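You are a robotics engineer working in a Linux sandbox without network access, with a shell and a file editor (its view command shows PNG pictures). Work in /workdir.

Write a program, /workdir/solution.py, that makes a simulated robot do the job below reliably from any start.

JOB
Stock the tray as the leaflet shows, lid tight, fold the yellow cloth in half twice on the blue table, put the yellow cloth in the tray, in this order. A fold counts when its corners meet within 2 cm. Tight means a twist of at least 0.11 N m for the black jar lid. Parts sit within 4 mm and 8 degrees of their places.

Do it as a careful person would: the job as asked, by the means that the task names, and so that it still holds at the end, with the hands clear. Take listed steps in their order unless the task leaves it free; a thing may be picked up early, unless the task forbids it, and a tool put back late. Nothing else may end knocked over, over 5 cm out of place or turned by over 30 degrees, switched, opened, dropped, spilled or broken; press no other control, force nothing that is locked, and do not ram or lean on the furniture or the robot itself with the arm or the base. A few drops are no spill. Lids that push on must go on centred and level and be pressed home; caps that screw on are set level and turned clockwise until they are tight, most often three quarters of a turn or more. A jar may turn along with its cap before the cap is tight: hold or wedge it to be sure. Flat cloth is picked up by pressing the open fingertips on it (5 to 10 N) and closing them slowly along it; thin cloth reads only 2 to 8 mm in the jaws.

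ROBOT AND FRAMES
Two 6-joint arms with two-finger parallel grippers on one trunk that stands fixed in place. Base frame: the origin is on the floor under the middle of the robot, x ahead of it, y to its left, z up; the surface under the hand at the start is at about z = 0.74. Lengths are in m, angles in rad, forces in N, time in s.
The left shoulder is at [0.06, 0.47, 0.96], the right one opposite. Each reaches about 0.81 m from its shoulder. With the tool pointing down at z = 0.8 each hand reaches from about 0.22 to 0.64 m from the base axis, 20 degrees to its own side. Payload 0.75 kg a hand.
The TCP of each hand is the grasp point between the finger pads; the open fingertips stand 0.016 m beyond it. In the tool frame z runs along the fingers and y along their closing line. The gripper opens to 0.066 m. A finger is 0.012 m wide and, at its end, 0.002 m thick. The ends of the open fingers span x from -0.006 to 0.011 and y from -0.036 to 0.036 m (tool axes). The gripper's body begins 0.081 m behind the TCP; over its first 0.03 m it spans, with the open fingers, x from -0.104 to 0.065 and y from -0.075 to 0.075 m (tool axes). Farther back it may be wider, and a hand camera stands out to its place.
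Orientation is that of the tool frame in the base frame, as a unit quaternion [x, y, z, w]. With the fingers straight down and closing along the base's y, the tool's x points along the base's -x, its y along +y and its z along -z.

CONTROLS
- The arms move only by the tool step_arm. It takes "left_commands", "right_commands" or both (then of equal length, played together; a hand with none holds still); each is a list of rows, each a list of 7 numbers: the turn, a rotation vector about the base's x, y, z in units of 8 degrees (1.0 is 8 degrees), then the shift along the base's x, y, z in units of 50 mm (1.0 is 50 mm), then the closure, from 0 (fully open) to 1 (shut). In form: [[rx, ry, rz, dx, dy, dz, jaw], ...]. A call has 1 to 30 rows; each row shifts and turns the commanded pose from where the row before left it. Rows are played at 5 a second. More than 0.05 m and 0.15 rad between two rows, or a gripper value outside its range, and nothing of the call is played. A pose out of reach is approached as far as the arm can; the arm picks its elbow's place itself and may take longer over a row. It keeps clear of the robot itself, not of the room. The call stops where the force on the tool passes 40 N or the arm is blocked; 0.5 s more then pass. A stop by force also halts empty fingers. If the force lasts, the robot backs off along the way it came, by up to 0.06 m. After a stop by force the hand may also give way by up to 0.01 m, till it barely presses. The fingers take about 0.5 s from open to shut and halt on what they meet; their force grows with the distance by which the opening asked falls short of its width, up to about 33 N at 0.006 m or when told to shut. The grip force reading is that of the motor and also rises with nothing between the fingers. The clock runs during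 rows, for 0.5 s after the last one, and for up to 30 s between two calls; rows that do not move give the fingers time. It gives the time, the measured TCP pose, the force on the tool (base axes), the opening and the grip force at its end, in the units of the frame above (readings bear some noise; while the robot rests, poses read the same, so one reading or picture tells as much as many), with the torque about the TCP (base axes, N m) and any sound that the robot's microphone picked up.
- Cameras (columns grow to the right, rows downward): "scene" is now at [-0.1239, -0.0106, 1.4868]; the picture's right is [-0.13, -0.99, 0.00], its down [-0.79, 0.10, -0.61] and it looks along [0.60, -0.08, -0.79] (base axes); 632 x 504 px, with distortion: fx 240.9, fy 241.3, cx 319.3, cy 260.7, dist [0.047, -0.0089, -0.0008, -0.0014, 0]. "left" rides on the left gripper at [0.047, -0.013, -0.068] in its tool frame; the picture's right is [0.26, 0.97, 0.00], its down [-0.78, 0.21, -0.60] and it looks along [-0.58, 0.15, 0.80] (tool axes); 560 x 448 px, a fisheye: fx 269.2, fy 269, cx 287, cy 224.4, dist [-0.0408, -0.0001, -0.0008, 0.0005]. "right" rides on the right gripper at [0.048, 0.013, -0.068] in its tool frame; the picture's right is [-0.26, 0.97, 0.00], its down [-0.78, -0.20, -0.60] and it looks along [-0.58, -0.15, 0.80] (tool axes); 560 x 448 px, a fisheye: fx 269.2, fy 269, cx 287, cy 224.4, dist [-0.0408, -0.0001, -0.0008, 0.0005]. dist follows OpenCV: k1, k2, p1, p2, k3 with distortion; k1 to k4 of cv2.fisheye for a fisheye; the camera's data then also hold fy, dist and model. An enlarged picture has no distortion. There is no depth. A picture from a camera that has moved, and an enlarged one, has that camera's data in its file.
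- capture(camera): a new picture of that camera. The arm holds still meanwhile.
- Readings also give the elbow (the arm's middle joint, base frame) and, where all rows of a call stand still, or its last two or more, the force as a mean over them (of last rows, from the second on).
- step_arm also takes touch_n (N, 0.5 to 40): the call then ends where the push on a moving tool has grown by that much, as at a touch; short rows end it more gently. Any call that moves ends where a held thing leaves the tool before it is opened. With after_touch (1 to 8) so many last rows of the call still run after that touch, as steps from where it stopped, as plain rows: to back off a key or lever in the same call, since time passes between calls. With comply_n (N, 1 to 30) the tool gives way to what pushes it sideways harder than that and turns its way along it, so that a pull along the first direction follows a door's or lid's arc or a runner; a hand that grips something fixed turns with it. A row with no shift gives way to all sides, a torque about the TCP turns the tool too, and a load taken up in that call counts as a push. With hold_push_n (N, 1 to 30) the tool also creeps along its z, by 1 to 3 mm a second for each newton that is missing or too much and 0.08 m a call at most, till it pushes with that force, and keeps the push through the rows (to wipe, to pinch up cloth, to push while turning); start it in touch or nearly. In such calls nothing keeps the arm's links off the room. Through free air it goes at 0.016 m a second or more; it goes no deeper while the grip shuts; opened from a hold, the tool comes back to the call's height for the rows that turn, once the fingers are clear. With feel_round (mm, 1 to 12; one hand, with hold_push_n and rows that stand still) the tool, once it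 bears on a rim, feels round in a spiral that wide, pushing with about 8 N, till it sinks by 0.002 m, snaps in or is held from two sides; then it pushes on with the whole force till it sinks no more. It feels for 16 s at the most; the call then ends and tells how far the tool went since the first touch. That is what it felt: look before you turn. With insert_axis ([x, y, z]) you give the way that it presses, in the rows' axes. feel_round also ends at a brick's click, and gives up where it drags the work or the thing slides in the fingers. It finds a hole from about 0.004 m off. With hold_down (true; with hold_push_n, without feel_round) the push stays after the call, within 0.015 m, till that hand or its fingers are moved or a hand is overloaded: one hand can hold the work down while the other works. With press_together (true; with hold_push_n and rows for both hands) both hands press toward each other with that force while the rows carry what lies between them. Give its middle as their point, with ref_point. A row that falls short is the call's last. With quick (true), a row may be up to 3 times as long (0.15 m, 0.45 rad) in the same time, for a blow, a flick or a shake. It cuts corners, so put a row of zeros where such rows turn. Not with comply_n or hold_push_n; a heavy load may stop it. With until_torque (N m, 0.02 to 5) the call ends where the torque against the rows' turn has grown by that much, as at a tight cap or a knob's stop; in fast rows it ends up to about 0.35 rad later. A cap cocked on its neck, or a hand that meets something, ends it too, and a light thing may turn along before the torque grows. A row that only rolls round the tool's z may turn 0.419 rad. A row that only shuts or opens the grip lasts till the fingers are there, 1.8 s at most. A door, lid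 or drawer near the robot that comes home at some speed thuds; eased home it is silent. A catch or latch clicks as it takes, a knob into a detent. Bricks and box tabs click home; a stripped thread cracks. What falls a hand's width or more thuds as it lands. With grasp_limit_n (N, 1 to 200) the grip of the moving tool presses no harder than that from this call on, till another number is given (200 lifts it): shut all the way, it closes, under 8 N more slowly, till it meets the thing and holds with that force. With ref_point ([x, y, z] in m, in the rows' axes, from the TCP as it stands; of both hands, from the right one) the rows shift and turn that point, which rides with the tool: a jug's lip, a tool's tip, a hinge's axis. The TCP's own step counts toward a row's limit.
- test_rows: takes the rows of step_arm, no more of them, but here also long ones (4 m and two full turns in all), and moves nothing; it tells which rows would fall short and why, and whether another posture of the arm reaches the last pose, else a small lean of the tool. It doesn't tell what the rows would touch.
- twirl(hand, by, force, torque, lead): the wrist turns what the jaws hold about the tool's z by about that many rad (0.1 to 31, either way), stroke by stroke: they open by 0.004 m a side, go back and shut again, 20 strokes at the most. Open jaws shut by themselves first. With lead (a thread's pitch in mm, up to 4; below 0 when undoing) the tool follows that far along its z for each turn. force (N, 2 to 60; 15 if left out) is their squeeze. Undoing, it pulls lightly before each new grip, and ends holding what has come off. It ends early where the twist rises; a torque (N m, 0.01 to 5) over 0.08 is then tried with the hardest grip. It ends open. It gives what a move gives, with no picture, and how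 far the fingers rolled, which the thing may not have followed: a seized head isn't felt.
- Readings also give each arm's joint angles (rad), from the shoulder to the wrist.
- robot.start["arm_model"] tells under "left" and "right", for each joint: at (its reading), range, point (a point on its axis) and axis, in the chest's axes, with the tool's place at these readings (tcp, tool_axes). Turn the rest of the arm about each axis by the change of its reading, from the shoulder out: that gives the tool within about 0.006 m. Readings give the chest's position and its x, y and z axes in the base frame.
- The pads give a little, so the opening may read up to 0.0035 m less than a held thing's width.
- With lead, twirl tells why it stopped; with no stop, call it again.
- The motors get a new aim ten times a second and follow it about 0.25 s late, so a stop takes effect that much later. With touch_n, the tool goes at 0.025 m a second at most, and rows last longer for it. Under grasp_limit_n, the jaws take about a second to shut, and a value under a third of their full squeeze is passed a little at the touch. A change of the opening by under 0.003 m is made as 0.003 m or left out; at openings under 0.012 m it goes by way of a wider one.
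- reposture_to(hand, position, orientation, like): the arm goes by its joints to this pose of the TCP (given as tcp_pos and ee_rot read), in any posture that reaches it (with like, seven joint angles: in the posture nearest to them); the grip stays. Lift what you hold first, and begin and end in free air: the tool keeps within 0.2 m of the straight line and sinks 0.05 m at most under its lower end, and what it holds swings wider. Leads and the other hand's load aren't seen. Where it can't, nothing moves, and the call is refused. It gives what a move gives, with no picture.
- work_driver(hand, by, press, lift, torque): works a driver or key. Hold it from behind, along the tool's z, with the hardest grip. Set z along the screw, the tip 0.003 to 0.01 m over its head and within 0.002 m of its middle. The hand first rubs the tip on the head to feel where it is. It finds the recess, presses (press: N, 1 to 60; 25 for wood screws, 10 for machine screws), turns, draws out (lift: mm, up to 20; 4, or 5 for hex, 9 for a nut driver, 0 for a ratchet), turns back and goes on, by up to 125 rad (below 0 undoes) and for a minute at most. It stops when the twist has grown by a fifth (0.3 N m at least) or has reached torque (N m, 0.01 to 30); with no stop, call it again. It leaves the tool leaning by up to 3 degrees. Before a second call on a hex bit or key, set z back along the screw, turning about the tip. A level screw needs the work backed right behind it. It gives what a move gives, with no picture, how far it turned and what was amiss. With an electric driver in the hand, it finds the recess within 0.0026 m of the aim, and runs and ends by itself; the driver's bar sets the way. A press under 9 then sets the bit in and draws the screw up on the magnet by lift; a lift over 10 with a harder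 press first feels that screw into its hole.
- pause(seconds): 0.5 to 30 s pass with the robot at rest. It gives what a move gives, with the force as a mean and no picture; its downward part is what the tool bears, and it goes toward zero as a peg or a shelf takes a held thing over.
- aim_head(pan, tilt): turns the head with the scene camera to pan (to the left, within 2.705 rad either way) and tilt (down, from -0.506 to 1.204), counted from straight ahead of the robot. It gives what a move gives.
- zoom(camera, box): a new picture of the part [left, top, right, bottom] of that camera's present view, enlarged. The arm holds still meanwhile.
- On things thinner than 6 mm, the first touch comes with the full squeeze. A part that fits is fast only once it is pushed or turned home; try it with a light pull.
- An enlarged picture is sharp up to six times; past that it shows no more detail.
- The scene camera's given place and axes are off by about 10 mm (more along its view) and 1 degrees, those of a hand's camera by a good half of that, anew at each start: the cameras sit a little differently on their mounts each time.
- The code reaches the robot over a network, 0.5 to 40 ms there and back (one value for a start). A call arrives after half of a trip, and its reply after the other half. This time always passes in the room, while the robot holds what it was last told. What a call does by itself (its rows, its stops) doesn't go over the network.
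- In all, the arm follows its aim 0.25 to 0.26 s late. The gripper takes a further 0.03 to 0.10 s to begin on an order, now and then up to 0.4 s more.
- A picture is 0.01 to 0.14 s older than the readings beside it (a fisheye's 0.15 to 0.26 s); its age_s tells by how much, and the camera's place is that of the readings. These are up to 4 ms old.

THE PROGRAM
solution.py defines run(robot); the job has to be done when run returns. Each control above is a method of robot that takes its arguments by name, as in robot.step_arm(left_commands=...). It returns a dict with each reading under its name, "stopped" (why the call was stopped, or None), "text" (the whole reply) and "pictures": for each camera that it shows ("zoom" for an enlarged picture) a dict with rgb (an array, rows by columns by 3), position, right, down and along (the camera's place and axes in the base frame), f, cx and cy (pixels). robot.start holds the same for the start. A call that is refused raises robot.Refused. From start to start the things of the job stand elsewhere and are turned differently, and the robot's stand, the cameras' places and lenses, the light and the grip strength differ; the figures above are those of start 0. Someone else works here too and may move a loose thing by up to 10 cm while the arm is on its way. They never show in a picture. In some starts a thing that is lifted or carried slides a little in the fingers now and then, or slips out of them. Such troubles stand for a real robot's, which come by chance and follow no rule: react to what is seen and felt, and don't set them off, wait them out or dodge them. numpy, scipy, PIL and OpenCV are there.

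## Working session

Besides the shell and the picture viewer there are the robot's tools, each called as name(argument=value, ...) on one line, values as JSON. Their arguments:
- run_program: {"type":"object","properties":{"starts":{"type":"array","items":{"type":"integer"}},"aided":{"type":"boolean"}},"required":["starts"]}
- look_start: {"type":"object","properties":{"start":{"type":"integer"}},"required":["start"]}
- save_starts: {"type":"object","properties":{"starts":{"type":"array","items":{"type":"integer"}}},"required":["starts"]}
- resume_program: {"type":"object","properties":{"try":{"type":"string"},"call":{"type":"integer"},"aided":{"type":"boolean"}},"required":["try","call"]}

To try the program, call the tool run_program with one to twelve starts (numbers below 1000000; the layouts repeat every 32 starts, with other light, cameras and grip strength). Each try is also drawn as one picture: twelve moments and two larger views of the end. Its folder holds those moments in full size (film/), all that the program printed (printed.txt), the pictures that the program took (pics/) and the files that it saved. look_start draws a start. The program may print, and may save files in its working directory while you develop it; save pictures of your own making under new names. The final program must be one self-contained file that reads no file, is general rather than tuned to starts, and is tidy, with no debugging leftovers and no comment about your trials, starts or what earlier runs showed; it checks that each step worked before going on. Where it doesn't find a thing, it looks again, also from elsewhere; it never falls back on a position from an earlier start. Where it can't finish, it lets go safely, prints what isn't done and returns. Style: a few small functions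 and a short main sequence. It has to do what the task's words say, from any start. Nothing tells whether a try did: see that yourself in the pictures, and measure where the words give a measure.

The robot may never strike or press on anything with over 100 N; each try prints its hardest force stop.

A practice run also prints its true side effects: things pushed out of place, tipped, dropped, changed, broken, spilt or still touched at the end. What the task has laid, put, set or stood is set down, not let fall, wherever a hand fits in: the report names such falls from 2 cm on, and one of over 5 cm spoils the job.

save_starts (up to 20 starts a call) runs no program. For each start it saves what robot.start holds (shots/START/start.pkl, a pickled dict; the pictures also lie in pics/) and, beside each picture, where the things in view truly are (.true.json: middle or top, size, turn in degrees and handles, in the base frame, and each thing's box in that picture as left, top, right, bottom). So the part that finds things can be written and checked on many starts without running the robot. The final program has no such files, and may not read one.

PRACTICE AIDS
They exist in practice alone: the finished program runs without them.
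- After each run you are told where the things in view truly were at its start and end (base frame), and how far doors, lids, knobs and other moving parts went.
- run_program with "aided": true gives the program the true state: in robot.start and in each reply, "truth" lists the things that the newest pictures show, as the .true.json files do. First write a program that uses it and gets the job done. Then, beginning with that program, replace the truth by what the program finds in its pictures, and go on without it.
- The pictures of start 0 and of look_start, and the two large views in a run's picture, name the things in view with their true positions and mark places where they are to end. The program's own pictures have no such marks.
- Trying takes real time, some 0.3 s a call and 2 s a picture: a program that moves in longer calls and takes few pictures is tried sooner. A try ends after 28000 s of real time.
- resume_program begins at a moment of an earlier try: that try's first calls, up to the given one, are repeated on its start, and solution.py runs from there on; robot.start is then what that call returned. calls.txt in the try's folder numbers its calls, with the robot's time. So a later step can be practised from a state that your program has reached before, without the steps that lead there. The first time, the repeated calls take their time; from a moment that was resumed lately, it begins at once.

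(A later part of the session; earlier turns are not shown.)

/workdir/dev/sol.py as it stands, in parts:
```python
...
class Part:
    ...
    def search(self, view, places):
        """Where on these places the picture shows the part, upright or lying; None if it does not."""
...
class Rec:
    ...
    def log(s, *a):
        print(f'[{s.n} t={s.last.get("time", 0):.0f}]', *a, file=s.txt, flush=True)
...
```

run_program(starts=[101,104,115,118,119,96,97,100,102,103,105,106], aided=true)

```text
start 101: the program ran to its end; ended at 439 s after 414 calls; force stops 0; side effects: none; picture: runs/040_start101/film.png
truly, at the start (base frame, m): white tester jar middle [0.507, 0.015, 0.766], turned 103.0 degrees; tester spray middle [0.508, 0.206, 0.779], turned -122.0 degrees; orange roll-on middle [0.418, -0.022, 0.775], turned 173.0 degrees; massage stick middle [0.405, 0.033, 0.749], turned -100.0 degrees; black jar lid middle [0.341, 0.144, 0.747], turned -73.0 degrees; yellow cloth middle [0.584, 0.425, 0.758], its own corners [[0.573, 0.35, 0.741], [0.493, 0.452, 0.766], [0.609, 0.419, 0.78], [0.707, 0.35, 0.742]], 26% lying open; blue table top [0.546, 0.118, 0.74], turned 90.0 degrees; tray top [0.416, -0.182, 0.746], turned -90.0 degrees; wooden tray middle [0.45, -0.182, 0.755], turned -90.0 degrees; tray leaflet middle [0.74, -0.117, 0.873], turned -90.0 degrees; spray carton middle [0.346, -0.46, 0.756], turned -6.0 degrees
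truly, at the end (base frame, m): white tester jar middle [0.598, -0.19, 0.776], turned 32.0 degrees; tester spray middle [0.508, 0.206, 0.779], turned -122.0 degrees; orange roll-on middle [0.418, -0.022, 0.775], turned 173.0 degrees; massage stick middle [0.405, 0.033, 0.749], turned -100.0 degrees; black jar lid middle [0.598, -0.19, 0.799], turned 38.0 degrees; yellow cloth middle [0.584, 0.425, 0.758], its own corners [[0.573, 0.35, 0.741], [0.493, 0.452, 0.766], [0.609, 0.419, 0.78], [0.707, 0.35, 0.742]], 26% lying open; blue table top [0.546, 0.118, 0.74], turned 90.0 degrees; tray top [0.427, -0.226, 0.746], turned -105.0 degrees; spray carton middle [0.346, -0.46, 0.756], turned -6.0 degrees; soap middle [0.461, -0.46, 0.75], turned -6.0 degrees; gift box right front ear middle [0.326, -0.626, 0.741], turned to -0.0 degrees (shut 90.0, open 0.0); gift box inner wall middle [0.446, -0.573, 0.741], turned to -0.0 degrees (shut 90.0, open 0.0); gift box wall top middle [0.446, -0.6, 0.741], turned to -0.0 degrees (shut 90.0, open 0.0); gift box front wall middle [0.446, -0.627, 0.741], turned to -0.0 degrees (shut 90.0, open 0.0); balm tin middle [0.551, -0.465, 0.749], turned -90.0 degrees; wooden tray middle [0.46, -0.235, 0.755], turned -105.0 degrees
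truly, parts that move: gift box right front ear turns from 90 (shut) to 0 (open) degrees: -0 at the start, -0 to -0 on the way, -0 at the end; gift box inner wall turns from 90 (shut) to 0 (open) degrees: -0 at the start, -0 to -0 on the way, -0 at the end; gift box wall top turns from 90 (shut) to 0 (open) degrees: -0 at the start, -0 to -0 on the way, -0 at the end; gift box front wall turns from 90 (shut) to 0 (open) degrees: -0 at the start, -0 to -0 on the way, -0 at the end; gift box right side turns from 90 (shut) to 0 (open) degrees: 0 at the start, 0 to 0 on the way, 0 at the end; gift box left front ear turns from 90 (shut) to 0 (open) degrees: -0 at the start, -0 to -0 on the way, -0 at the end

start 104: the program crashed; ended at 136 s after 130 calls; force stops 0; side effects: none; picture: runs/040_start104/film.png
truly, at the start (base frame, m): white tester jar middle [0.502, 0.214, 0.766], turned 130.0 degrees; tester spray middle [0.611, 0.081, 0.779], turned 102.0 degrees; orange roll-on middle [0.343, 0.042, 0.775], turned -9.0 degrees; massage stick middle [0.431, 0.026, 0.749], turned -119.0 degrees; black jar lid middle [0.538, 0.003, 0.747], turned -108.0 degrees; yellow cloth middle [0.587, 0.379, 0.758], its own corners [[0.549, 0.308, 0.741], [0.5, 0.455, 0.741], [0.643, 0.381, 0.771], [0.644, 0.257, 0.741]], 30% lying open; blue table top [0.596, 0.068, 0.74], turned 90.0 degrees; tray top [0.466, -0.232, 0.746], turned -90.0 degrees; wooden tray middle [0.5, -0.232, 0.755], turned -90.0 degrees
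truly, at the end (base frame, m): white tester jar middle [0.62, -0.153, 0.776], turned 87.0 degrees; tester spray middle [0.611, 0.081, 0.779], turned 102.0 degrees; orange roll-on middle [0.343, 0.042, 0.775], turned -9.0 degrees; massage stick middle [0.431, 0.026, 0.749], turned -119.0 degrees; black jar lid middle [0.593, -0.077, 0.747], turned -111.0 degrees; yellow cloth middle [0.587, 0.379, 0.758], its own corners [[0.549, 0.308, 0.741], [0.5, 0.455, 0.741], [0.643, 0.381, 0.771], [0.644, 0.257, 0.741]], 30% lying open; blue table top [0.596, 0.068, 0.74], turned 90.0 degrees; tray top [0.467, -0.231, 0.746], turned -90.0 degrees; spray carton middle [0.396, -0.51, 0.756], turned -6.0 degrees; soap middle [0.511, -0.51, 0.75], turned -6.0 degrees; gift box right front ear middle [0.375, -0.676, 0.741], turned to -0.0 degrees (shut 90.0, open 0.0); gift box inner wall middle [0.496, -0.623, 0.741], turned to -0.0 degrees (shut 90.0, open 0.0); gift box wall top middle [0.496, -0.65, 0.741], turned to -0.0 degrees (shut 90.0, open 0.0); balm tin middle [0.601, -0.515, 0.749], turned -90.0 degrees; gift box front wall middle [0.496, -0.678, 0.741], turned to -0.0 degrees (shut 90.0, open 0.0); wooden tray middle [0.501, -0.231, 0.755], turned -90.0 degrees
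truly, parts that move: gift box right front ear turns from 90 (shut) to 0 (open) degrees: -0 at the start, -0 to -0 on the way, -0 at the end; gift box inner wall turns from 90 (shut) to 0 (open) degrees: -0 at the start, -0 to -0 on the way, -0 at the end; gift box wall top turns from 90 (shut) to 0 (open) degrees: -0 at the start, -0 to -0 on the way, -0 at the end; gift box front wall turns from 90 (shut) to 0 (open) degrees: -0 at the start, -0 to -0 on the way, -0 at the end
Traceback (most recent call last):
  File "solution.py", line 1850, in run
    for part in b.parts[:2]: stock(b,part)
                             ~~~~~^^^^^^^^
  File "solution.py", line 1105, in stock
    arm, hand, stop = plan(bench, part)
                      ~~~~^^^^^^^^^^^^^
  File "solution.py", line 1015, in plan
    raise Trouble(f"no hand can get at the {part.name}")
<run_path>.Trouble: no hand can get at the lid

start 115: the program ran to its end; ended at 324 s after 297 calls; force stops 0; side effects: none; picture: runs/040_start115/film.png
truly, at the start (base frame, m): white tester jar middle [0.483, 0.062, 0.766], turned -27.0 degrees; tester spray middle [0.29, 0.131, 0.779], turned -52.0 degrees; orange roll-on middle [0.425, 0.106, 0.775], turned 142.0 degrees; massage stick middle [0.501, -0.01, 0.749], turned -110.0 degrees; black jar lid middle [0.419, 0.208, 0.747], turned 124.0 degrees; yellow cloth middle [0.532, 0.38, 0.759], its own corners [[0.508, 0.302, 0.741], [0.423, 0.427, 0.742], [0.548, 0.379, 0.788], [0.635, 0.287, 0.741]], 30% lying open; blue table top [0.546, 0.068, 0.74], turned 90.0 degrees; tray top [0.416, -0.232, 0.746], turned -90.0 degrees; wooden tray middle [0.45, -0.232, 0.755], turned -90.0 degrees
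truly, at the end (base frame, m): white tester jar middle [0.563, -0.161, 0.776], turned -79.0 degrees; tester spray middle [0.29, 0.131, 0.779], turned -52.0 degrees; orange roll-on middle [0.425, 0.106, 0.775], turned 142.0 degrees; massage stick middle [0.501, -0.01, 0.749], turned -110.0 degrees; black jar lid middle [0.563, -0.161, 0.799], turned 169.0 degrees; yellow cloth middle [0.532, 0.38, 0.759], its own corners [[0.508, 0.302, 0.741], [0.423, 0.427, 0.742], [0.548, 0.379, 0.788], [0.635, 0.287, 0.741]], 30% lying open; blue table top [0.546, 0.068, 0.74], turned 90.0 degrees; tray top [0.409, -0.239, 0.746], turned -90.0 degrees; spray carton middle [0.346, -0.51, 0.756], turned -6.0 degrees; soap middle [0.461, -0.51, 0.75], turned -6.0 degrees; gift box inner wall middle [0.446, -0.623, 0.741], turned to -0.0 degrees (shut 90.0, open 0.0); gift box right front ear middle [0.325, -0.676, 0.741], turned to -0.0 degrees (shut 90.0, open 0.0); gift box wall top middle [0.446, -0.65, 0.741], turned to -0.0 degrees (shut 90.0, open 0.0); balm tin middle [0.551, -0.515, 0.749], turned -90.0 degrees; wooden tray middle [0.443, -0.239, 0.755], turned -90.0 degrees; gift box front wall middle [0.446, -0.678, 0.741], turned to -0.0 degrees (shut 90.0, open 0.0)
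truly, parts that move: gift box inner wall turns from 90 (shut) to 0 (open) degrees: -0 at the start, -0 to -0 on the way, -0 at the end; gift box right front ear turns from 90 (shut) to 0 (open) degrees: -0 at the start, -0 to -0 on the way, -0 at the end; gift box wall top turns from 90 (shut) to 0 (open) degrees: -0 at the start, -0 to -0 on the way, -0 at the end; gift box front wall turns from 90 (shut) to 0 (open) degrees: -0 at the start, -0 to -0 on the way, -0 at the end

start 118: the program ran to its end; ended at 328 s after 305 calls; force stops 0; side effects: none; picture: runs/040_start118/film.png
truly, at the start (base frame, m): white tester jar middle [0.499, 0.01, 0.766], turned -136.0 degrees; tester spray middle [0.444, 0.144, 0.779], turned 176.0 degrees; orange roll-on middle [0.545, 0.153, 0.775], turned -170.0 degrees; massage stick middle [0.436, -0.09, 0.749], turned -56.0 degrees; black jar lid middle [0.576, -0.104, 0.747], turned -17.0 degrees; yellow cloth middle [0.602, 0.344, 0.757], its own corners [[0.551, 0.284, 0.741], [0.54, 0.451, 0.746], [0.644, 0.321, 0.76], [0.657, 0.205, 0.741]], 30% lying open; blue table top [0.596, 0.018, 0.74], turned 90.0 degrees; tray top [0.466, -0.282, 0.746], turned -90.0 degrees; wooden tray middle [0.5, -0.282, 0.755], turned -90.0 degrees
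truly, at the end (base frame, m): white tester jar middle [0.641, -0.223, 0.776], turned 130.0 degrees; tester spray middle [0.444, 0.144, 0.779], turned 176.0 degrees; orange roll-on middle [0.545, 0.153, 0.775], turned -170.0 degrees; massage stick middle [0.436, -0.09, 0.749], turned -56.0 degrees; black jar lid middle [0.641, -0.223, 0.799], turned -3.0 degrees; yellow cloth middle [0.602, 0.344, 0.757], its own corners [[0.551, 0.284, 0.741], [0.54, 0.451, 0.746], [0.644, 0.321, 0.76], [0.657, 0.205, 0.741]], 30% lying open; blue table top [0.596, 0.018, 0.74], turned 90.0 degrees; tray top [0.48, -0.288, 0.746], turned -95.0 degrees; spray carton middle [0.396, -0.56, 0.756], turned -6.0 degrees; soap middle [0.511, -0.56, 0.75], turned -6.0 degrees; wooden tray middle [0.514, -0.291, 0.755], turned -95.0 degrees; gift box right front ear middle [0.376, -0.726, 0.741], turned to -0.0 degrees (shut 90.0, open 0.0); red coupling middle [0.566, 0.572, 0.748], turned 90.0 degrees; gift box inner wall middle [0.496, -0.673, 0.741], turned to -0.0 degrees (shut 90.0, open 0.0); blue coupling middle [0.511, 0.672, 0.748], turned 90.0 degrees
truly, parts that move: gift box right front ear turns from 90 (shut) to 0 (open) degrees: -0 at the start, -0 to -0 on the way, -0 at the end; gift box inner wall turns from 90 (shut) to 0 (open) degrees: -0 at the start, -0 to -0 on the way, -0 at the end; gift box wall top turns from 90 (shut) to 0 (open) degrees: -0 at the start, -0 to -0 on the way, -0 at the end; gift box front wall turns from 90 (shut) to 0 (open) degrees: -0 at the start, -0 to -0 on the way, -0 at the end

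start 119: the program ran to its end; ended at 354 s after 344 calls; force stops 0; side effects: none; picture: runs/040_start119/film.png
truly, at the start (base frame, m): white tester jar middle [0.608, 0.054, 0.766], turned 172.0 degrees; tester spray middle [0.499, 0.106, 0.779], turned -46.0 degrees; orange roll-on middle [0.521, -0.084, 0.775], turned -91.0 degrees; massage stick middle [0.438, -0.044, 0.749], turned -82.0 degrees; black jar lid middle [0.399, 0.058, 0.747], turned -150.0 degrees; yellow cloth middle [0.521, 0.32, 0.757], its own corners [[0.477, 0.246, 0.741], [0.449, 0.397, 0.742], [0.565, 0.298, 0.772], [0.585, 0.22, 0.741]], 27% lying open; blue table top [0.596, 0.068, 0.74], turned 90.0 degrees; tray top [0.466, -0.232, 0.746], turned -90.0 degrees; wooden tray middle [0.5, -0.232, 0.755], turned -90.0 degrees
truly, at the end (base frame, m): white tester jar middle [0.625, -0.152, 0.776], turned 59.0 degrees; tester spray middle [0.499, 0.106, 0.779], turned -46.0 degrees; orange roll-on middle [0.521, -0.084, 0.775], turned -91.0 degrees; massage stick middle [0.438, -0.044, 0.749], turned -82.0 degrees; black jar lid middle [0.625, -0.152, 0.799], turned -109.0 degrees; yellow cloth middle [0.521, 0.32, 0.757], its own corners [[0.477, 0.246, 0.741], [0.449, 0.397, 0.742], [0.565, 0.298, 0.772], [0.585, 0.22, 0.741]], 27% lying open; blue table top [0.596, 0.068, 0.74], turned 90.0 degrees; tray top [0.469, -0.23, 0.746], turned -91.0 degrees; spray carton middle [0.396, -0.51, 0.756], turned -6.0 degrees; soap middle [0.511, -0.51, 0.75], turned -6.0 degrees; gift box right front ear middle [0.375, -0.676, 0.741], turned to -0.0 degrees (shut 90.0, open 0.0); gift box inner wall middle [0.496, -0.623, 0.741], turned to -0.0 degrees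 (shut 90.0, open 0.0); gift box wall top middle [0.496, -0.65, 0.741], turned to -0.0 degrees (shut 90.0, open 0.0); balm tin middle [0.601, -0.515, 0.749], turned -90.0 degrees; gift box front wall middle [0.496, -0.678, 0.741], turned to -0.0 degrees (shut 90.0, open 0.0); wooden tray middle [0.503, -0.23, 0.755], turned -91.0 degrees
truly, parts that move: gift box right front ear turns from 90 (shut) to 0 (open) degrees: -0 at the start, -0 to -0 on the way, -0 at the end; gift box inner wall turns from 90 (shut) to 0 (open) degrees: -0 at the start, -0 to -0 on the way, -0 at the end; gift box wall top turns from 90 (shut) to 0 (open) degrees: -0 at the start, -0 to -0 on the way, -0 at the end; gift box front wall turns from 90 (shut) to 0 (open) degrees: -0 at the start, -0 to -0 on the way, -0 at the end

start 96: the program ran to its end; ended at 240 s after 224 calls; force stops 2, the hardest at 40 N; side effects: none; picture: runs/040_start96/film.png
truly, at the start (base frame, m): white tester jar middle [0.428, 0.024, 0.766], turned -115.0 degrees; tester spray middle [0.358, 0.119, 0.779], turned 15.0 degrees; orange roll-on middle [0.615, 0.052, 0.775], turned -66.0 degrees; massage stick middle [0.475, -0.083, 0.749], turned -88.0 degrees; black jar lid middle [0.501, 0.01, 0.747], turned -99.0 degrees; yellow cloth middle [0.541, 0.269, 0.758], its own corners [[0.503, 0.198, 0.741], [0.442, 0.336, 0.742], [0.588, 0.251, 0.767], [0.619, 0.146, 0.741]], 29% lying open; blue table top [0.546, 0.018, 0.74], turned 90.0 degrees; tray top [0.416, -0.282, 0.746], turned -90.0 degrees; wooden tray middle [0.45, -0.282, 0.755], turned -90.0 degrees; tray leaflet middle [0.736, -0.2, 0.873], turned -89.0 degrees
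truly, at the end (base frame, m): white tester jar middle [0.595, -0.187, 0.776], turned 170.0 degrees; tester spray middle [0.358, 0.119, 0.779], turned 15.0 degrees; orange roll-on middle [0.615, 0.052, 0.775], turned -66.0 degrees; massage stick middle [0.475, -0.083, 0.749], turned -88.0 degrees; black jar lid middle [0.595, -0.187, 0.799], turned 45.0 degrees; yellow cloth middle [0.541, 0.269, 0.758], its own corners [[0.503, 0.198, 0.741], [0.442, 0.336, 0.742], [0.588, 0.251, 0.767], [0.619, 0.146, 0.741]], 29% lying open; blue table top [0.546, 0.018, 0.74], turned 90.0 degrees; tray top [0.435, -0.257, 0.746], turned -94.0 degrees; spray carton middle [0.346, -0.56, 0.756], turned -6.0 degrees; soap middle [0.461, -0.56, 0.75], turned -6.0 degrees; red coupling middle [0.516, 0.572, 0.748], turned 90.0 degrees; wooden tray middle [0.469, -0.259, 0.755], turned -94.0 degrees; balm tin middle [0.551, -0.565, 0.749], turned -90.0 degrees; gift box inner wall middle [0.446, -0.673, 0.741], turned to -0.0 degrees (shut 90.0, open 0.0); blue coupling middle [0.461, 0.672, 0.748], turned 90.0 degrees; gift box right front ear middle [0.325, -0.726, 0.741], turned to -0.0 degrees (shut 90.0, open 0.0)
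truly, parts that move: gift box inner wall turns from 90 (shut) to 0 (open) degrees: -0 at the start, -0 to -0 on the way, -0 at the end; gift box right front ear turns from 90 (shut) to 0 (open) degrees: -0 at the start, -0 to -0 on the way, -0 at the end; gift box wall top turns from 90 (shut) to 0 (open) degrees: -0 at the start, -0 to -0 on the way, -0 at the end; gift box front wall turns from 90 (shut) to 0 (open) degrees: -0 at the start, -0 to -0 on the way, -0 at the end

start 97: the program ran to its end; ended at 274 s after 254 calls; force stops 0; side effects: none; picture: runs/040_start97/film.png
truly, at the start (base frame, m): white tester jar middle [0.428, 0.22, 0.766], turned 163.0 degrees; tester spray middle [0.39, 0.119, 0.779], turned -48.0 degrees; orange roll-on middle [0.472, 0.031, 0.775], turned -25.0 degrees; massage stick middle [0.454, -0.084, 0.749], turned -62.0 degrees; black jar lid middle [0.347, 0.009, 0.747], turned 91.0 degrees; yellow cloth middle [0.548, 0.352, 0.757], its own corners [[0.504, 0.284, 0.741], [0.478, 0.408, 0.769], [0.589, 0.332, 0.768], [0.615, 0.228, 0.742]], 28% lying open; blue table top [0.546, 0.018, 0.74], turned 90.0 degrees; tray top [0.416, -0.282, 0.746], turned -90.0 degrees; wooden tray middle [0.45, -0.282, 0.755], turned -90.0 degrees; tray leaflet middle [0.729, -0.145, 0.873], turned -92.0 degrees
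truly, at the end (base frame, m): white tester jar middle [0.598, -0.18, 0.776], turned 84.0 degrees; tester spray middle [0.39, 0.119, 0.779], turned -48.0 degrees; orange roll-on middle [0.472, 0.031, 0.775], turned -25.0 degrees; massage stick middle [0.454, -0.084, 0.749], turned -62.0 degrees; black jar lid middle [0.598, -0.18, 0.799], turned -129.0 degrees; yellow cloth middle [0.548, 0.352, 0.757], its own corners [[0.504, 0.284, 0.741], [0.478, 0.408, 0.769], [0.589, 0.332, 0.768], [0.615, 0.228, 0.742]], 28% lying open; blue table top [0.546, 0.018, 0.74], turned 90.0 degrees; tray top [0.438, -0.251, 0.746], turned -93.0 degrees; spray carton middle [0.346, -0.56, 0.756], turned -6.0 degrees; soap middle [0.461, -0.56, 0.75], turned -6.0 degrees; red coupling middle [0.516, 0.572, 0.748], turned 90.0 degrees; balm tin middle [0.551, -0.565, 0.749], turned -90.0 degrees; wooden tray middle [0.472, -0.253, 0.755], turned -93.0 degrees; gift box inner wall middle [0.446, -0.673, 0.741], turned to -0.0 degrees (shut 90.0, open 0.0); blue coupling middle [0.461, 0.672, 0.748], turned 90.0 degrees; gift box right front ear middle [0.325, -0.726, 0.741], turned to -0.0 degrees (shut 90.0, open 0.0)
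truly, parts that move: gift box inner wall turns from 90 (shut) to 0 (open) degrees: -0 at the start, -0 to -0 on the way, -0 at the end; gift box right front ear turns from 90 (shut) to 0 (open) degrees: -0 at the start, -0 to -0 on the way, -0 at the end; gift box wall top turns from 90 (shut) to 0 (open) degrees: -0 at the start, -0 to -0 on the way, -0 at the end; gift box front wall turns from 90 (shut) to 0 (open) degrees: -0 at the start, -0 to -0 on the way, -0 at the end

start 100: the program ran to its end; ended at 396 s after 346 calls; force stops 0; side effects: none; picture: runs/040_start100/film.png
truly, at the start (base frame, m): white tester jar middle [0.551, -0.107, 0.766], turned 162.0 degrees; tester spray middle [0.302, 0.171, 0.779], turned -117.0 degrees; orange roll-on middle [0.328, 0.053, 0.775], turned 97.0 degrees; massage stick middle [0.358, -0.083, 0.749], turned -127.0 degrees; black jar lid middle [0.455, 0.05, 0.747], turned 119.0 degrees; yellow cloth middle [0.563, 0.324, 0.756], its own corners [[0.498, 0.278, 0.741], [0.511, 0.428, 0.742], [0.619, 0.298, 0.756], [0.587, 0.2, 0.741]], 31% lying open; blue table top [0.546, 0.018, 0.74], turned 90.0 degrees; tray top [0.416, -0.282, 0.746], turned -90.0 degrees; wooden tray middle [0.45, -0.282, 0.755], turned -90.0 degrees; tray leaflet middle [0.732, -0.202, 0.873], turned -90.0 degrees
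truly, at the end (base frame, m): white tester jar middle [0.572, -0.201, 0.776], turned -83.0 degrees; tester spray middle [0.302, 0.171, 0.779], turned -117.0 degrees; orange roll-on middle [0.328, 0.053, 0.775], turned 97.0 degrees; massage stick middle [0.358, -0.083, 0.749], turned -127.0 degrees; black jar lid middle [0.572, -0.201, 0.799], turned 111.0 degrees; yellow cloth middle [0.563, 0.324, 0.756], its own corners [[0.498, 0.278, 0.741], [0.511, 0.428, 0.742], [0.619, 0.298, 0.756], [0.587, 0.2, 0.741]], 31% lying open; blue table top [0.546, 0.018, 0.74], turned 90.0 degrees; tray top [0.417, -0.281, 0.746], turned -90.0 degrees; spray carton middle [0.346, -0.56, 0.756], turned -6.0 degrees; soap middle [0.461, -0.56, 0.75], turned -6.0 degrees; wooden tray middle [0.451, -0.281, 0.755], turned -90.0 degrees; red coupling middle [0.516, 0.572, 0.748], turned 90.0 degrees; balm tin middle [0.551, -0.565, 0.749], turned -90.0 degrees; gift box inner wall middle [0.446, -0.673, 0.741], turned to -0.0 degrees (shut 90.0, open 0.0); blue coupling middle [0.461, 0.672, 0.748], turned 90.0 degrees; gift box right front ear middle [0.325, -0.726, 0.741], turned to -0.0 degrees (shut 90.0, open 0.0)
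truly, parts that move: gift box inner wall turns from 90 (shut) to 0 (open) degrees: -0 at the start, -0 to -0 on the way, -0 at the end; gift box right front ear turns from 90 (shut) to 0 (open) degrees: -0 at the start, -0 to -0 on the way, -0 at the end; gift box wall top turns from 90 (shut) to 0 (open) degrees: -0 at the start, -0 to -0 on the way, -0 at the end; gift box front wall turns from 90 (shut) to 0 (open) degrees: -0 at the start, -0 to -0 on the way, -0 at the end

start 102: the program ran to its end; ended at 242 s after 219 calls; force stops 0; side effects: none; picture: runs/040_start102/film.png
truly, at the start (base frame, m): white tester jar middle [0.568, -0.086, 0.766], turned 90.0 degrees; tester spray middle [0.434, 0.092, 0.779], turned -26.0 degrees; orange roll-on middle [0.378, 0.063, 0.775], turned 120.0 degrees; massage stick middle [0.479, -0.067, 0.749], turned -75.0 degrees; black jar lid middle [0.475, 0.017, 0.747], turned -103.0 degrees; yellow cloth middle [0.518, 0.276, 0.756], its own corners [[0.502, 0.188, 0.743], [0.412, 0.301, 0.765], [0.566, 0.277, 0.767], [0.656, 0.215, 0.742]], 31% lying open; blue table top [0.546, 0.018, 0.74], turned 90.0 degrees; tray top [0.416, -0.282, 0.746], turned -90.0 degrees; wooden tray middle [0.45, -0.282, 0.755], turned -90.0 degrees; tray leaflet middle [0.727, -0.195, 0.873], turned -89.0 degrees
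truly, at the end (base frame, m): white tester jar middle [0.592, -0.187, 0.776], turned -67.0 degrees; tester spray middle [0.434, 0.092, 0.779], turned -26.0 degrees; orange roll-on middle [0.378, 0.063, 0.775], turned 120.0 degrees; massage stick middle [0.479, -0.067, 0.749], turned -75.0 degrees; black jar lid middle [0.592, -0.187, 0.799], turned -78.0 degrees; yellow cloth middle [0.518, 0.276, 0.756], its own corners [[0.502, 0.188, 0.743], [0.412, 0.301, 0.765], [0.566, 0.277, 0.767], [0.656, 0.215, 0.742]], 31% lying open; blue table top [0.546, 0.018, 0.74], turned 90.0 degrees; tray top [0.433, -0.259, 0.746], turned -93.0 degrees; spray carton middle [0.346, -0.56, 0.756], turned -6.0 degrees; soap middle [0.461, -0.56, 0.75], turned -6.0 degrees; red coupling middle [0.516, 0.572, 0.748], turned 90.0 degrees; wooden tray middle [0.467, -0.261, 0.755], turned -93.0 degrees; gift box inner wall middle [0.446, -0.673, 0.741], turned to -0.0 degrees (shut 90.0, open 0.0); balm tin middle [0.551, -0.565, 0.749], turned -90.0 degrees; blue coupling middle [0.461, 0.672, 0.748], turned 90.0 degrees; gift box right front ear middle [0.325, -0.726, 0.741], turned to -0.0 degrees (shut 90.0, open 0.0)
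truly, parts that move: gift box inner wall turns from 90 (shut) to 0 (open) degrees: -0 at the start, -0 to -0 on the way, -0 at the end; gift box right front ear turns from 90 (shut) to 0 (open) degrees: -0 at the start, -0 to -0 on the way, -0 at the end; gift box wall top turns from 90 (shut) to 0 (open) degrees: -0 at the start, -0 to -0 on the way, -0 at the end; gift box front wall turns from 90 (shut) to 0 (open) degrees: -0 at the start, -0 to -0 on the way, -0 at the end

start 103: the program ran to its end; ended at 283 s after 252 calls; force stops 0; side effects: none; picture: runs/040_start103/film.png
truly, at the start (base frame, m): white tester jar middle [0.506, -0.073, 0.766], turned -52.0 degrees; tester spray middle [0.513, 0.01, 0.779], turned -72.0 degrees; orange roll-on middle [0.417, 0.1, 0.775], turned 151.0 degrees; massage stick middle [0.413, -0.114, 0.749], turned -78.0 degrees; black jar lid middle [0.638, 0.079, 0.747], turned -128.0 degrees; yellow cloth middle [0.512, 0.324, 0.758], its own corners [[0.459, 0.263, 0.741], [0.446, 0.414, 0.742], [0.565, 0.296, 0.762], [0.548, 0.196, 0.741]], 26% lying open; blue table top [0.546, 0.018, 0.74], turned 90.0 degrees; tray top [0.416, -0.282, 0.746], turned -90.0 degrees; wooden tray middle [0.45, -0.282, 0.755], turned -90.0 degrees
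truly, at the end (base frame, m): white tester jar middle [0.585, -0.194, 0.776], turned -96.0 degrees; tester spray middle [0.513, 0.01, 0.779], turned -72.0 degrees; orange roll-on middle [0.417, 0.1, 0.775], turned 151.0 degrees; massage stick middle [0.413, -0.114, 0.749], turned -78.0 degrees; black jar lid middle [0.585, -0.194, 0.799], turned -90.0 degrees; yellow cloth middle [0.512, 0.324, 0.758], its own corners [[0.459, 0.263, 0.741], [0.446, 0.414, 0.742], [0.565, 0.296, 0.762], [0.548, 0.196, 0.741]], 26% lying open; blue table top [0.546, 0.018, 0.74], turned 90.0 degrees; tray top [0.427, -0.267, 0.746], turned -92.0 degrees; spray carton middle [0.346, -0.56, 0.756], turned -6.0 degrees; soap middle [0.461, -0.56, 0.75], turned -6.0 degrees; red coupling middle [0.516, 0.572, 0.748], turned 90.0 degrees; wooden tray middle [0.461, -0.269, 0.755], turned -92.0 degrees; blue coupling middle [0.461, 0.672, 0.748], turned 90.0 degrees; gift box inner wall middle [0.446, -0.673, 0.741], turned to -0.0 degrees (shut 90.0, open 0.0); balm tin middle [0.551, -0.565, 0.749], turned -90.0 degrees; gift box right front ear middle [0.325, -0.726, 0.741], turned to -0.0 degrees (shut 90.0, open 0.0)
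truly, parts that move: gift box inner wall turns from 90 (shut) to 0 (open) degrees: -0 at the start, -0 to -0 on the way, -0 at the end; gift box right front ear turns from 90 (shut) to 0 (open) degrees: -0 at the start, -0 to -0 on the way, -0 at the end; gift box wall top turns from 90 (shut) to 0 (open) degrees: -0 at the start, -0 to -0 on the way, -0 at the end; gift box front wall turns from 90 (shut) to 0 (open) degrees: -0 at the start, -0 to -0 on the way, -0 at the end

start 105: the program ran to its end; ended at 282 s after 245 calls; force stops 0; side effects: none; picture: runs/040_start105/film.png
truly, at the start (base frame, m): white tester jar middle [0.433, 0.078, 0.766], turned -57.0 degrees; tester spray middle [0.511, -0.054, 0.779], turned 33.0 degrees; orange roll-on middle [0.507, 0.097, 0.775], turned 170.0 degrees; massage stick middle [0.355, -0.115, 0.749], turned -87.0 degrees; black jar lid middle [0.35, -0.015, 0.747], turned -45.0 degrees; yellow cloth middle [0.519, 0.363, 0.757], its own corners [[0.469, 0.302, 0.741], [0.438, 0.446, 0.742], [0.581, 0.344, 0.768], [0.581, 0.221, 0.741]], 32% lying open; blue table top [0.546, 0.018, 0.74], turned 90.0 degrees; tray top [0.416, -0.282, 0.746], turned -90.0 degrees; wooden tray middle [0.45, -0.282, 0.755], turned -90.0 degrees; tray leaflet middle [0.733, -0.19, 0.873], turned -93.0 degrees
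truly, at the end (base frame, m): white tester jar middle [0.564, -0.206, 0.776], turned 61.0 degrees; tester spray middle [0.511, -0.054, 0.779], turned 33.0 degrees; orange roll-on middle [0.507, 0.097, 0.775], turned 170.0 degrees; massage stick middle [0.355, -0.115, 0.749], turned -87.0 degrees; black jar lid middle [0.564, -0.206, 0.799], turned -66.0 degrees; yellow cloth middle [0.519, 0.363, 0.757], its own corners [[0.469, 0.302, 0.741], [0.438, 0.446, 0.742], [0.581, 0.344, 0.768], [0.581, 0.221, 0.741]], 32% lying open; blue table top [0.546, 0.018, 0.74], turned 90.0 degrees; tray top [0.411, -0.285, 0.746], turned -90.0 degrees; spray carton middle [0.346, -0.56, 0.756], turned -6.0 degrees; soap middle [0.461, -0.56, 0.75], turned -6.0 degrees; wooden tray middle [0.445, -0.285, 0.755], turned -90.0 degrees; red coupling middle [0.516, 0.572, 0.748], turned 90.0 degrees; balm tin middle [0.551, -0.565, 0.749], turned -90.0 degrees; gift box inner wall middle [0.446, -0.673, 0.741], turned to -0.0 degrees (shut 90.0, open 0.0); blue coupling middle [0.461, 0.672, 0.748], turned 90.0 degrees; gift box right front ear middle [0.326, -0.726, 0.741], turned to -0.0 degrees (shut 90.0, open 0.0)
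truly, parts that move: gift box inner wall turns from 90 (shut) to 0 (open) degrees: -0 at the start, -0 to -0 on the way, -0 at the end; gift box right front ear turns from 90 (shut) to 0 (open) degrees: -0 at the start, -0 to -0 on the way, -0 at the end; gift box wall top turns from 90 (shut) to 0 (open) degrees: -0 at the start, -0 to -0 on the way, -0 at the end; gift box front wall turns from 90 (shut) to 0 (open) degrees: -0 at the start, -0 to -0 on the way, -0 at the end

start 106: the program ran to its end; ended at 314 s after 287 calls; force stops 0; side effects: none; picture: runs/040_start106/film.png
truly, at the start (base frame, m): white tester jar middle [0.53, 0.08, 0.766], turned -144.0 degrees; tester spray middle [0.336, 0.063, 0.779], turned -10.0 degrees; orange roll-on middle [0.479, 0.159, 0.775], turned -95.0 degrees; massage stick middle [0.374, -0.119, 0.749], turned -88.0 degrees; black jar lid middle [0.42, 0.078, 0.747], turned 63.0 degrees; yellow cloth middle [0.557, 0.35, 0.758], its own corners [[0.497, 0.296, 0.741], [0.508, 0.428, 0.767], [0.593, 0.324, 0.776], [0.591, 0.228, 0.742]], 26% lying open; blue table top [0.546, 0.018, 0.74], turned 90.0 degrees; tray top [0.416, -0.282, 0.746], turned -90.0 degrees; wooden tray middle [0.45, -0.282, 0.755], turned -90.0 degrees; tray leaflet middle [0.73, -0.184, 0.873], turned -89.0 degrees
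truly, at the end (base frame, m): white tester jar middle [0.571, -0.202, 0.776], turned -5.0 degrees; tester spray middle [0.336, 0.063, 0.779], turned -10.0 degrees; orange roll-on middle [0.479, 0.159, 0.775], turned -95.0 degrees; massage stick middle [0.374, -0.119, 0.749], turned -88.0 degrees; black jar lid middle [0.571, -0.202, 0.799], turned -22.0 degrees; yellow cloth middle [0.557, 0.35, 0.758], its own corners [[0.497, 0.296, 0.741], [0.508, 0.428, 0.767], [0.593, 0.324, 0.776], [0.591, 0.228, 0.742]], 26% lying open; blue table top [0.546, 0.018, 0.74], turned 90.0 degrees; tray top [0.416, -0.281, 0.746], turned -90.0 degrees; spray carton middle [0.346, -0.56, 0.756], turned -6.0 degrees; soap middle [0.461, -0.56, 0.75], turned -6.0 degrees; wooden tray middle [0.45, -0.281, 0.755], turned -90.0 degrees; red coupling middle [0.516, 0.572, 0.748], turned 90.0 degrees; gift box inner wall middle [0.446, -0.673, 0.741], turned to -0.0 degrees (shut 90.0, open 0.0); balm tin middle [0.551, -0.565, 0.749], turned -90.0 degrees; blue coupling middle [0.461, 0.672, 0.748], turned 90.0 degrees; gift box right front ear middle [0.325, -0.726, 0.741], turned to -0.0 degrees (shut 90.0, open 0.0)
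truly, parts that move: gift box inner wall turns from 90 (shut) to 0 (open) degrees: -0 at the start, -0 to -0 on the way, -0 at the end; gift box right front ear turns from 90 (shut) to 0 (open) degrees: -0 at the start, -0 to -0 on the way, -0 at the end; gift box wall top turns from 90 (shut) to 0 (open) degrees: -0 at the start, -0 to -0 on the way, -0 at the end; gift box front wall turns from 90 (shut) to 0 (open) degrees: -0 at the start, -0 to -0 on the way, -0 at the end
```

```bash
cd /workdir && cat > dev/lids.py <<'EOF'
import sys,glob,re,numpy as np
for d in sorted(glob.glob(f'/workdir/runs/{sys.argv[1]}_*')):
    if len(sys.argv)>2 and d.split('start')[1] not in sys.argv[2:]: continue
    print(d.split('/')[-1],end=' '); p=None
    for l in open(d+'/log.txt'):
        if '] variant' in l: print(l.split('variant')[1].strip())
        if '] missed' in l: print('   missed')
        m=re.search(r'\] stroke (.*)',l)
        if m: st=m.group(1)
        m=re.search(r'\] S (\w+) (.*?) ?twist (\S+) (\S+) F (\[.*?\]) moved (\[.*?\]) w (\S+) jar (\S+) lid (\S+) (\S+) tray (\[.*?\]) (\S+)',l)
        if m:
            f=lambda s:np.array([float(x) for x in s.strip('[]').replace(',',' ').split()])
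            c=dict(T=float(m[3]),A=float(m[4]),F=f(m[5]),mv=f(m[6]),j=float(m[8]),l=float(m[9]),z=float(m[10]),t=f(m[11]))
            if m[1]=='pressed': p=c
            else: print(f"   {st[:10]:10s} T {p['A']:5.2f}>{c['A']:5.2f} z{c['T']:5.2f} F{p['F'].round().astype(int)}>{c['F'].round().astype(int)} mv{p['mv'].round().astype(int)}>{c['mv'].round().astype(int)} jar {(p['j']-c['j']+60)%360-60:4.0f} lid {(p['l']-c['l']+60)%360-60:4.0f} z{c['z']*1000-700:.0f} tray{((c['t']-p['t'])*1000).round().astype(int)} {m[2]}")
EOF
python3 dev/lids.py 040
```

```text
040_start100 {'limit': 950, 'palm': 0}
   19 0 16.65 T  0.04> 0.07 z 0.07 F[ 9  5 13]>[ 1  1 23] mv[-2 -1  0]>[ 1  0 -5] jar    2 lid  180 z102 tray[0 0] 
   19 0 16.5  T  0.03> 0.08 z 0.07 F[10  6 16]>[ 5  2 22] mv[ 0  0 -1]>[-1  5 -5] jar    0 lid  179 z101 tray[0 0] 
   19 0 16.55 T -0.03> 0.24 z 0.23 F[10  6 13]>[-10  -6  20] mv[-1 -1  0]>[ 0  4 -5] jar    6 lid  179 z99 tray[0 0] 
   19 0 16.25 T  0.02> 0.24 z 0.24 F[10  6 13]>[-12  -6  21] mv[-2 -1  0]>[ 0  5 -4] jar  174 lid  176 z99 tray[0 0] 
   19 0 16.4  T -0.00> 0.17 z 0.17 F[10  5 17]>[ 1  2 20] mv[ 0  0 -1]>[ 0  4 -3] jar  173 lid  176 z99 tray[1 0] 
   19 0 16.45 T -0.04> 0.23 z 0.23 F[10  5 12]>[-5 -2 22] mv[-1 -1  0]>[ 2  7 -4] jar  174 lid  174 z99 tray[0 0] 
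040_start101 {'limit': 950, 'palm': 0}
   10 16 16.6 T -0.00> 0.12 z 0.12 F[15 11  8]>[-9 -5 21] mv[-1 -2  0]>[ 2 -4 -2] jar    4 lid   89 z103 tray[-1  0] 
   12 24 16.5 T -0.08> 0.20 z 0.16 F[12  7 14]>[-11  -7  23] mv[-1  0  0]>[ 1 -1 -3] jar    4 lid  106 z102 tray[ 0 -1] 
   missed
   10 16 16.3 T -0.08> 0.09 z 0.07 F[10  7 16]>[-7 -3 21] mv[0 0 0]>[-2  0 -2] jar    1 lid   88 z102 tray[0 0] 
   10 16 16.3 T -0.02> 0.08 z 0.10 F[12  8 12]>[-9 -5 21] mv[-2 -1  0]>[-1 -1 -1] jar    1 lid   88 z101 tray[-1  0] 
   10 16 16.4 T -0.01> 0.03 z 0.07 F[13  7 10]>[-7 -2 20] mv[-1 -1 -1]>[ 0 -2 -2] jar    0 lid   88 z100 tray[-1 -1] 
   3 24 16.3  T -0.05>-0.11 z 0.07 F[14  7  9]>[11  8  8] mv[-2 -1  0]>[-4 -4  1] jar    1 lid   19 z101 tray[-1 -1] 
   4 32 16.85 T -0.18>-0.20 z 0.15 F[12  4 13]>[ 5  5 15] mv[0 0 0]>[-1 -2 -1] jar    2 lid   29 z100 tray[0 0] 
   5 32 16.45 T -0.05> 0.00 z 0.26 F[ 7  4 12]>[ 7  6 13] mv[ 0 -1 -1]>[-1 -2  0] jar   11 lid   38 z101 tray[-1  0] 
   5 32 16.35 T -0.12>-0.12 z 0.19 F[12  5 15]>[ 6  4 14] mv[0 0 0]>[ 0 -1  0] jar   39 lid   39 z99 tray[0 0] 
   6 24 16.8  T -0.11> 0.01 z 0.21 F[13  5 15]>[ 8  8 16] mv[0 0 0]>[ 1  0 -1] jar   44 lid   48 z99 tray[0 0] 
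   6 24 16.5  T -0.12> 0.05 z 0.24 F[12  5 15]>[ 8  7 18] mv[0 0 0]>[ 0 -2 -1] jar   48 lid   48 z99 tray[0 0] 
   7 24 16.8  T -0.14> 0.03 z 0.17 F[11  6 15]>[ 6  6 18] mv[ 0 -1  0]>[ 1  0 -1] jar   54 lid   57 z99 tray[0 0] 
   8 24 16.3  T -0.11> 0.20 z 0.21 F[12  6 15]>[ 7  6 18] mv[0 0 0]>[ 4 -2 -1] jar   67 lid   68 z99 tray[0 0] 
   11 8 16.55 T -0.04> 0.25 z 0.21 F[11  7 14]>[-12  -5  22] mv[-1  0  0]>[ 2  2 -2] jar   97 lid   97 z99 tray[0 0] 
040_start102 {'limit': 950, 'palm': 16}
   19 0 16    T -0.01> 0.06 z 0.06 F[11  5 13]>[ 2  2 22] mv[-1  0  0]>[-2  2 -3] jar    1 lid  178 z102 tray[0 0] 
   19 0 16    T -0.00> 0.05 z 0.06 F[ 8  4 19]>[ 8  4 20] mv[0 0 0]>[-1 -1 -2] jar    1 lid  180 z101 tray[0 0] 
   19 0 16    T -0.04> 0.19 z 0.19 F[ 9  4 17]>[-5 -3 19] mv[0 0 0]>[ 0 -2 -1] jar    2 lid  170 z99 tray[0 0] 
   19 0 16    T  0.01> 0.07 z 0.07 F[ 9  4 16]>[6 4 9] mv[0 0 0]>[-3  7 -2] jar  107 lid  124 z99 tray[2 3] 
   19 0 16    T  0.01> 0.13 z 0.13 F[11  5 14]>[-13  -5  20] mv[-1 -1  0]>[-4  3 -1] jar   12 lid   12 z99 tray[14 18] 
   missed
040_start103 {'limit': 950, 'palm': 16}
   19 0 16    T  0.03> 0.04 z 0.04 F[ 9  5 16]>[10  5 13] mv[0 0 0]>[ 0 -1 -1] jar    1 lid  179 z102 tray[0 0] 
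   19 0 16    T -0.02> 0.04 z 0.05 F[ 8  5 17]>[12  5 13] mv[0 0 0]>[ 1 -3 -1] jar    2 lid  179 z101 tray[0 0] 
   19 0 16    T -0.00> 0.15 z 0.15 F[11  5 14]>[10  5 13] mv[0 0 1]>[ 1 -3 -1] jar    4 lid  169 z100 tray[0 0] 
   19 0 16    T  0.02> 0.12 z 0.12 F[12  7 12]>[ 0  3 11] mv[-1  0  1]>[-8  0  0] jar   12 lid   18 z99 tray[11 13] 
   missed
   13 8 16    T -0.03> 0.14 z 0.16 F[10  5 17]>[-9 -5 19] mv[0 0 0]>[ 13 -22   1] jar   25 lid   29 z100 tray[0 0] 
040_start104 {'limit': 950, 'palm': 24}
040_start105 {'limit': 950, 'palm': 0}
   19 0 14.0  T  0.01> 0.13 z 0.12 F[ 8  6 15]>[10  5 17] mv[ 1  0 -1]>[-1  3 -4] jar    1 lid  176 z103 tray[0 0] 
   19 0 14.3  T  0.02> 0.08 z 0.08 F[ 9  6 16]>[ 1  1 18] mv[ 0  0 -1]>[ 0  4 -4] jar    2 lid  180 z101 tray[0 0] 
   19 0 14.15 T  0.06> 0.17 z 0.16 F[13  7 11]>[-5 -2 16] mv[ 0 -1 -1]>[ 0  7 -5] jar    5 lid  178 z99 tray[0 0] 
   19 0 14.1  T  0.00> 0.19 z 0.19 F[ 9  6 15]>[ 0  0 16] mv[ 0  0 -1]>[ 0  1 -2] jar  176 lid  178 z99 tray[0 0] 
   19 0 13.9  T  0.05> 0.17 z 0.17 F[ 8  5 16]>[-3 -1 15] mv[ 1  0 -1]>[ 0  4 -3] jar  177 lid  178 z99 tray[0 0] 
   19 0 13.85 T  0.01> 0.25 z 0.24 F[12  7 10]>[10  7 18] mv[ 0 -1 -1]>[ 2  5 -4] jar  176 lid  177 z99 tray[0 0] 
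040_start106 {'limit': 950, 'palm': 0}
   19 0 16.5  T -0.01> 0.12 z 0.12 F[ 9  4 18]>[ 3  2 19] mv[ 0  0 -1]>[ 1  1 -4] jar    2 lid  178 z103 tray[0 0] 
   19 0 16.45 T  0.02> 0.06 z 0.06 F[ 7  3 16]>[-4 -1 17] mv[ 0  0 -1]>[ 0  1 -3] jar    2 lid  179 z101 tray[0 0] 
   19 0 16.65 T -0.01> 0.19 z 0.18 F[ 6  4 17]>[ 4  1 19] mv[0 0 0]>[ 2  1 -3] jar    8 lid  179 z99 tray[0 0] 
   19 0 16.65 T  0.01> 0.17 z 0.17 F[ 8  4 16]>[-10  -4  19] mv[ 0  0 -1]>[ 2  4 -3] jar  169 lid  178 z99 tray[0 0] 
   19 0 16.55 T  0.00> 0.33 z 0.32 F[11  6 12]>[-6 -2 22] mv[-1 -1 -1]>[ 3  4 -4] jar  169 lid  177 z99 tray[0 0] 
   19 0 16.45 T  0.03> 0.29 z 0.28 F[ 8  5 17]>[ 2  1 21] mv[ 0  0 -1]>[ 0  5 -3] jar  179 lid  179 z99 tray[0 0] 
040_start115 {'limit': 950, 'palm': 0}
   14 8 12.75 T -0.09> 0.14 z 0.11 F[ 5  3 14]>[-8 -4 18] mv[0 0 0]>[ 1 -1 -2] jar    6 lid  128 z103 tray[0 0] 
   14 8 12.9  T -0.00> 0.07 z 0.06 F[-7 -3 11]>[-9 -3 17] mv[ 1  0 -1]>[ 0  0 -4] jar    3 lid  130 z102 tray[0 0] 
   14 8 12.8  T -0.02> 0.03 z 0.05 F[12  6 14]>[-5 -3 16] mv[ 0  0 -1]>[ 0 -1 -4] jar    0 lid  129 z101 tray[0 0] 
   15 8 12.9  T -0.06> 0.06 z 0.08 F[13  8 11]>[-5 -3 16] mv[ 1  0 -2]>[ 0 -1 -5] jar    4 lid  138 z99 tray[0 0] 
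   15 8 13.1  T -0.04> 0.15 z 0.16 F[12  7 13]>[-7 -4 17] mv[ 1  0 -2]>[ 1  2 -4] jar  126 lid  138 z99 tray[0 0] 
   16 8 13.1  T -0.04> 0.24 z 0.22 F[11  7 13]>[-4  0 17] mv[ 0  1 -1]>[ 0  1 -5] jar  138 lid  140 z100 tray[0 0] 
   17 8 12.8  T -0.03> 0.19 z 0.21 F[12  7 12]>[-5 -4 16] mv[ 0  0 -1]>[ 0  1 -4] jar  159 lid  159 z99 tray[0 0] 
040_start118 {'limit': 950, 'palm': 16}
   12 24 16   T  0.02> 0.12 z 0.13 F[14  8 10]>[-12  -3  22] mv[-1 -1  0]>[  4 -14   0] jar    3 lid   62 z104 tray[0 0] 
   12 24 16   T -0.11> 0.06 z 0.10 F[12  5 15]>[-13  -4  21] mv[2 1 0]>[  6 -15   0] jar    1 lid   76 z103 tray[0 0] 
   12 24 16   T -0.06> 0.08 z 0.10 F[15  7 10]>[-14  -4  23] mv[-2 -2  0]>[  1 -16   0] jar    4 lid   55 z102 tray[1 1] 
   12 24 16   T -0.01> 0.16 z 0.12 F[13  4 14]>[-11  -5  23] mv[ 0  0 -1]>[  7 -13   0] jar    4 lid  102 z102 tray[0 0] 
   12 24 16   T -0.02> 0.02 z 0.14 F[16  8  8]>[-18  -4  23] mv[-2 -2  0]>[ -1 -10  -2] jar    3 lid   71 z101 tray[2 1] 
   missed
   10 24 16   T -0.06> 0.06 z 0.04 F[11  4 14]>[-12  -4  24] mv[ 0  0 -1]>[  4 -11  -1] jar    0 lid   84 z101 tray[0 0] 
   10 24 16   T -0.05> 0.10 z 0.16 F[12  4 16]>[-9 -4 22] mv[0 0 0]>[  5 -11   1] jar    1 lid   76 z100 tray[ 0 -1] 
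   10 24 16   T -0.03> 0.06 z 0.17 F[12  5 14]>[-7 -3 22] mv[ 0  0 -1]>[  8 -13   1] jar   40 lid   51 z100 tray[0 0] 
   10 24 16   T -0.06> 0.12 z 0.20 F[ 8  3 16]>[-9 -3 22] mv[0 0 0]>[  8 -15   1] jar   34 lid   35 z100 tray[0 0] 
040_start119 {'limit': 950, 'palm': 24}
   11 32 24   T -0.01> 0.24 z 0.10 F[11  5 14]>[-10  -4  33] mv[ 0  0 -1]>[10 -9  0] jar    5 lid   68 z104 tray[0 0] 
   11 32 24   T -0.02> 0.22 z 0.10 F[10  5 16]>[-14  -7  34] mv[ 0  0 -1]>[  7 -12  -1] jar    0 lid   92 z103 tray[0 0] 
   11 32 24   T -0.02> 0.20 z 0.13 F[15  7  9]>[-15  -7  33] mv[-2 -1  0]>[  4 -13  -1] jar    4 lid   57 z103 tray[0 0] 
   11 32 24   T -0.08> 0.27 z 0.16 F[ 8  4 18]>[-14  -7  34] mv[0 0 0]>[10 -9  0] jar    2 lid   85 z102 tray[ 0 -1] 
   11 32 24   T -0.01> 0.20 z 0.08 F[11  5 14]>[-13  -7  33] mv[ 0  0 -1]>[ 6 -9  0] jar    3 lid   72 z101 tray[0 0] 
   11 32 24   T -0.06> 0.21 z 0.10 F[10  6 14]>[-12  -6  33] mv[ 0  0 -2]>[  6 -13  -2] jar    3 lid   81 z101 tray[0 0] 
   11 32 24   T -0.02> 0.18 z 0.16 F[14  6  7]>[-15  -6  30] mv[-2 -2 -1]>[  2 -13  -1] jar    2 lid   53 z100 tray[1 1] 
   11 32 24   T -0.03> 0.15 z 0.27 F[10  5 14]>[-7 -4 32] mv[0 0 0]>[ 12 -12   1] jar    5 lid   56 z100 tray[0 0] 
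   11 32 24   T  0.00> 0.23 z 0.26 F[10  4 15]>[-9 -6 31] mv[ 0  0 -2]>[ 11 -15  -1] jar   40 lid   40 z100 tray[0 0] 
   11 32 24   T -0.05> 0.16 z 0.24 F[12  6 15]>[-10  -6  31] mv[-1  0  0]>[ 11 -16   1] jar   31 lid   31 z100 tray[0 0] 
040_start96 {'limit': 950, 'palm': 24}
   19 0 24    T  0.01> 0.01 z 0.03 F[10  6 16]>[-6 -2 31] mv[-1  0  0]>[-2  0 -2] jar    2 lid  180 z102 tray[0 0] 
   19 0 24    T  0.01> 0.01 z 0.02 F[ 5  4 23]>[ 6  4 19] mv[0 0 0]>[-1  1 -1] jar    4 lid  179 z101 tray[0 0] 
   19 0 24    T  0.01> 0.09 z 0.09 F[ 7  4 23]>[ 3  2 18] mv[0 0 0]>[-4 -3 -1] jar    2 lid  173 z99 tray[1 1] 
   19 0 24    T  0.00> 0.03 z 0.04 F[ 5  2 22]>[6 2 4] mv[0 0 0]>[  3 -12  -1] jar    4 lid    7 z99 tray[ 9 11] stopped in row 15 (right hand)
   missed
   17 8 24    T -0.03>-0.01 z-0.01 F[ 5  3 21]>[5 3 2] mv[0 0 0]>[ 13 -18   0] jar    3 lid    4 z100 tray[ 9 11] stopped in row 13 (right hand)
040_start97 {'limit': 950, 'palm': 16}
   19 0 16    T  0.06> 0.09 z 0.08 F[ 8  5 16]>[ 9  4 12] mv[0 0 0]>[ 0 -4 -1] jar    1 lid  179 z103 tray[0 0] 
   19 0 16    T  0.06> 0.16 z 0.16 F[ 9  5 17]>[ 7  3 19] mv[0 0 0]>[ 0 -4 -1] jar    1 lid  179 z101 tray[-1  0] 
   19 0 16    T  0.04> 0.20 z 0.20 F[ 5  4 19]>[ 8  3 21] mv[0 0 0]>[ 4 -6 -1] jar    2 lid  169 z99 tray[0 0] 
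   19 0 16    T  0.07> 0.11 z 0.11 F[10  5 16]>[ 0  1 16] mv[-1  0  0]>[-5  4 -1] jar   11 lid   18 z99 tray[10 13] 
   missed
   19 0 16    T  0.02> 0.09 z 0.08 F[10  7 13]>[-2  0 11] mv[-1  0  0]>[-4  0 -1] jar    5 lid    5 z99 tray[13 16] 
```

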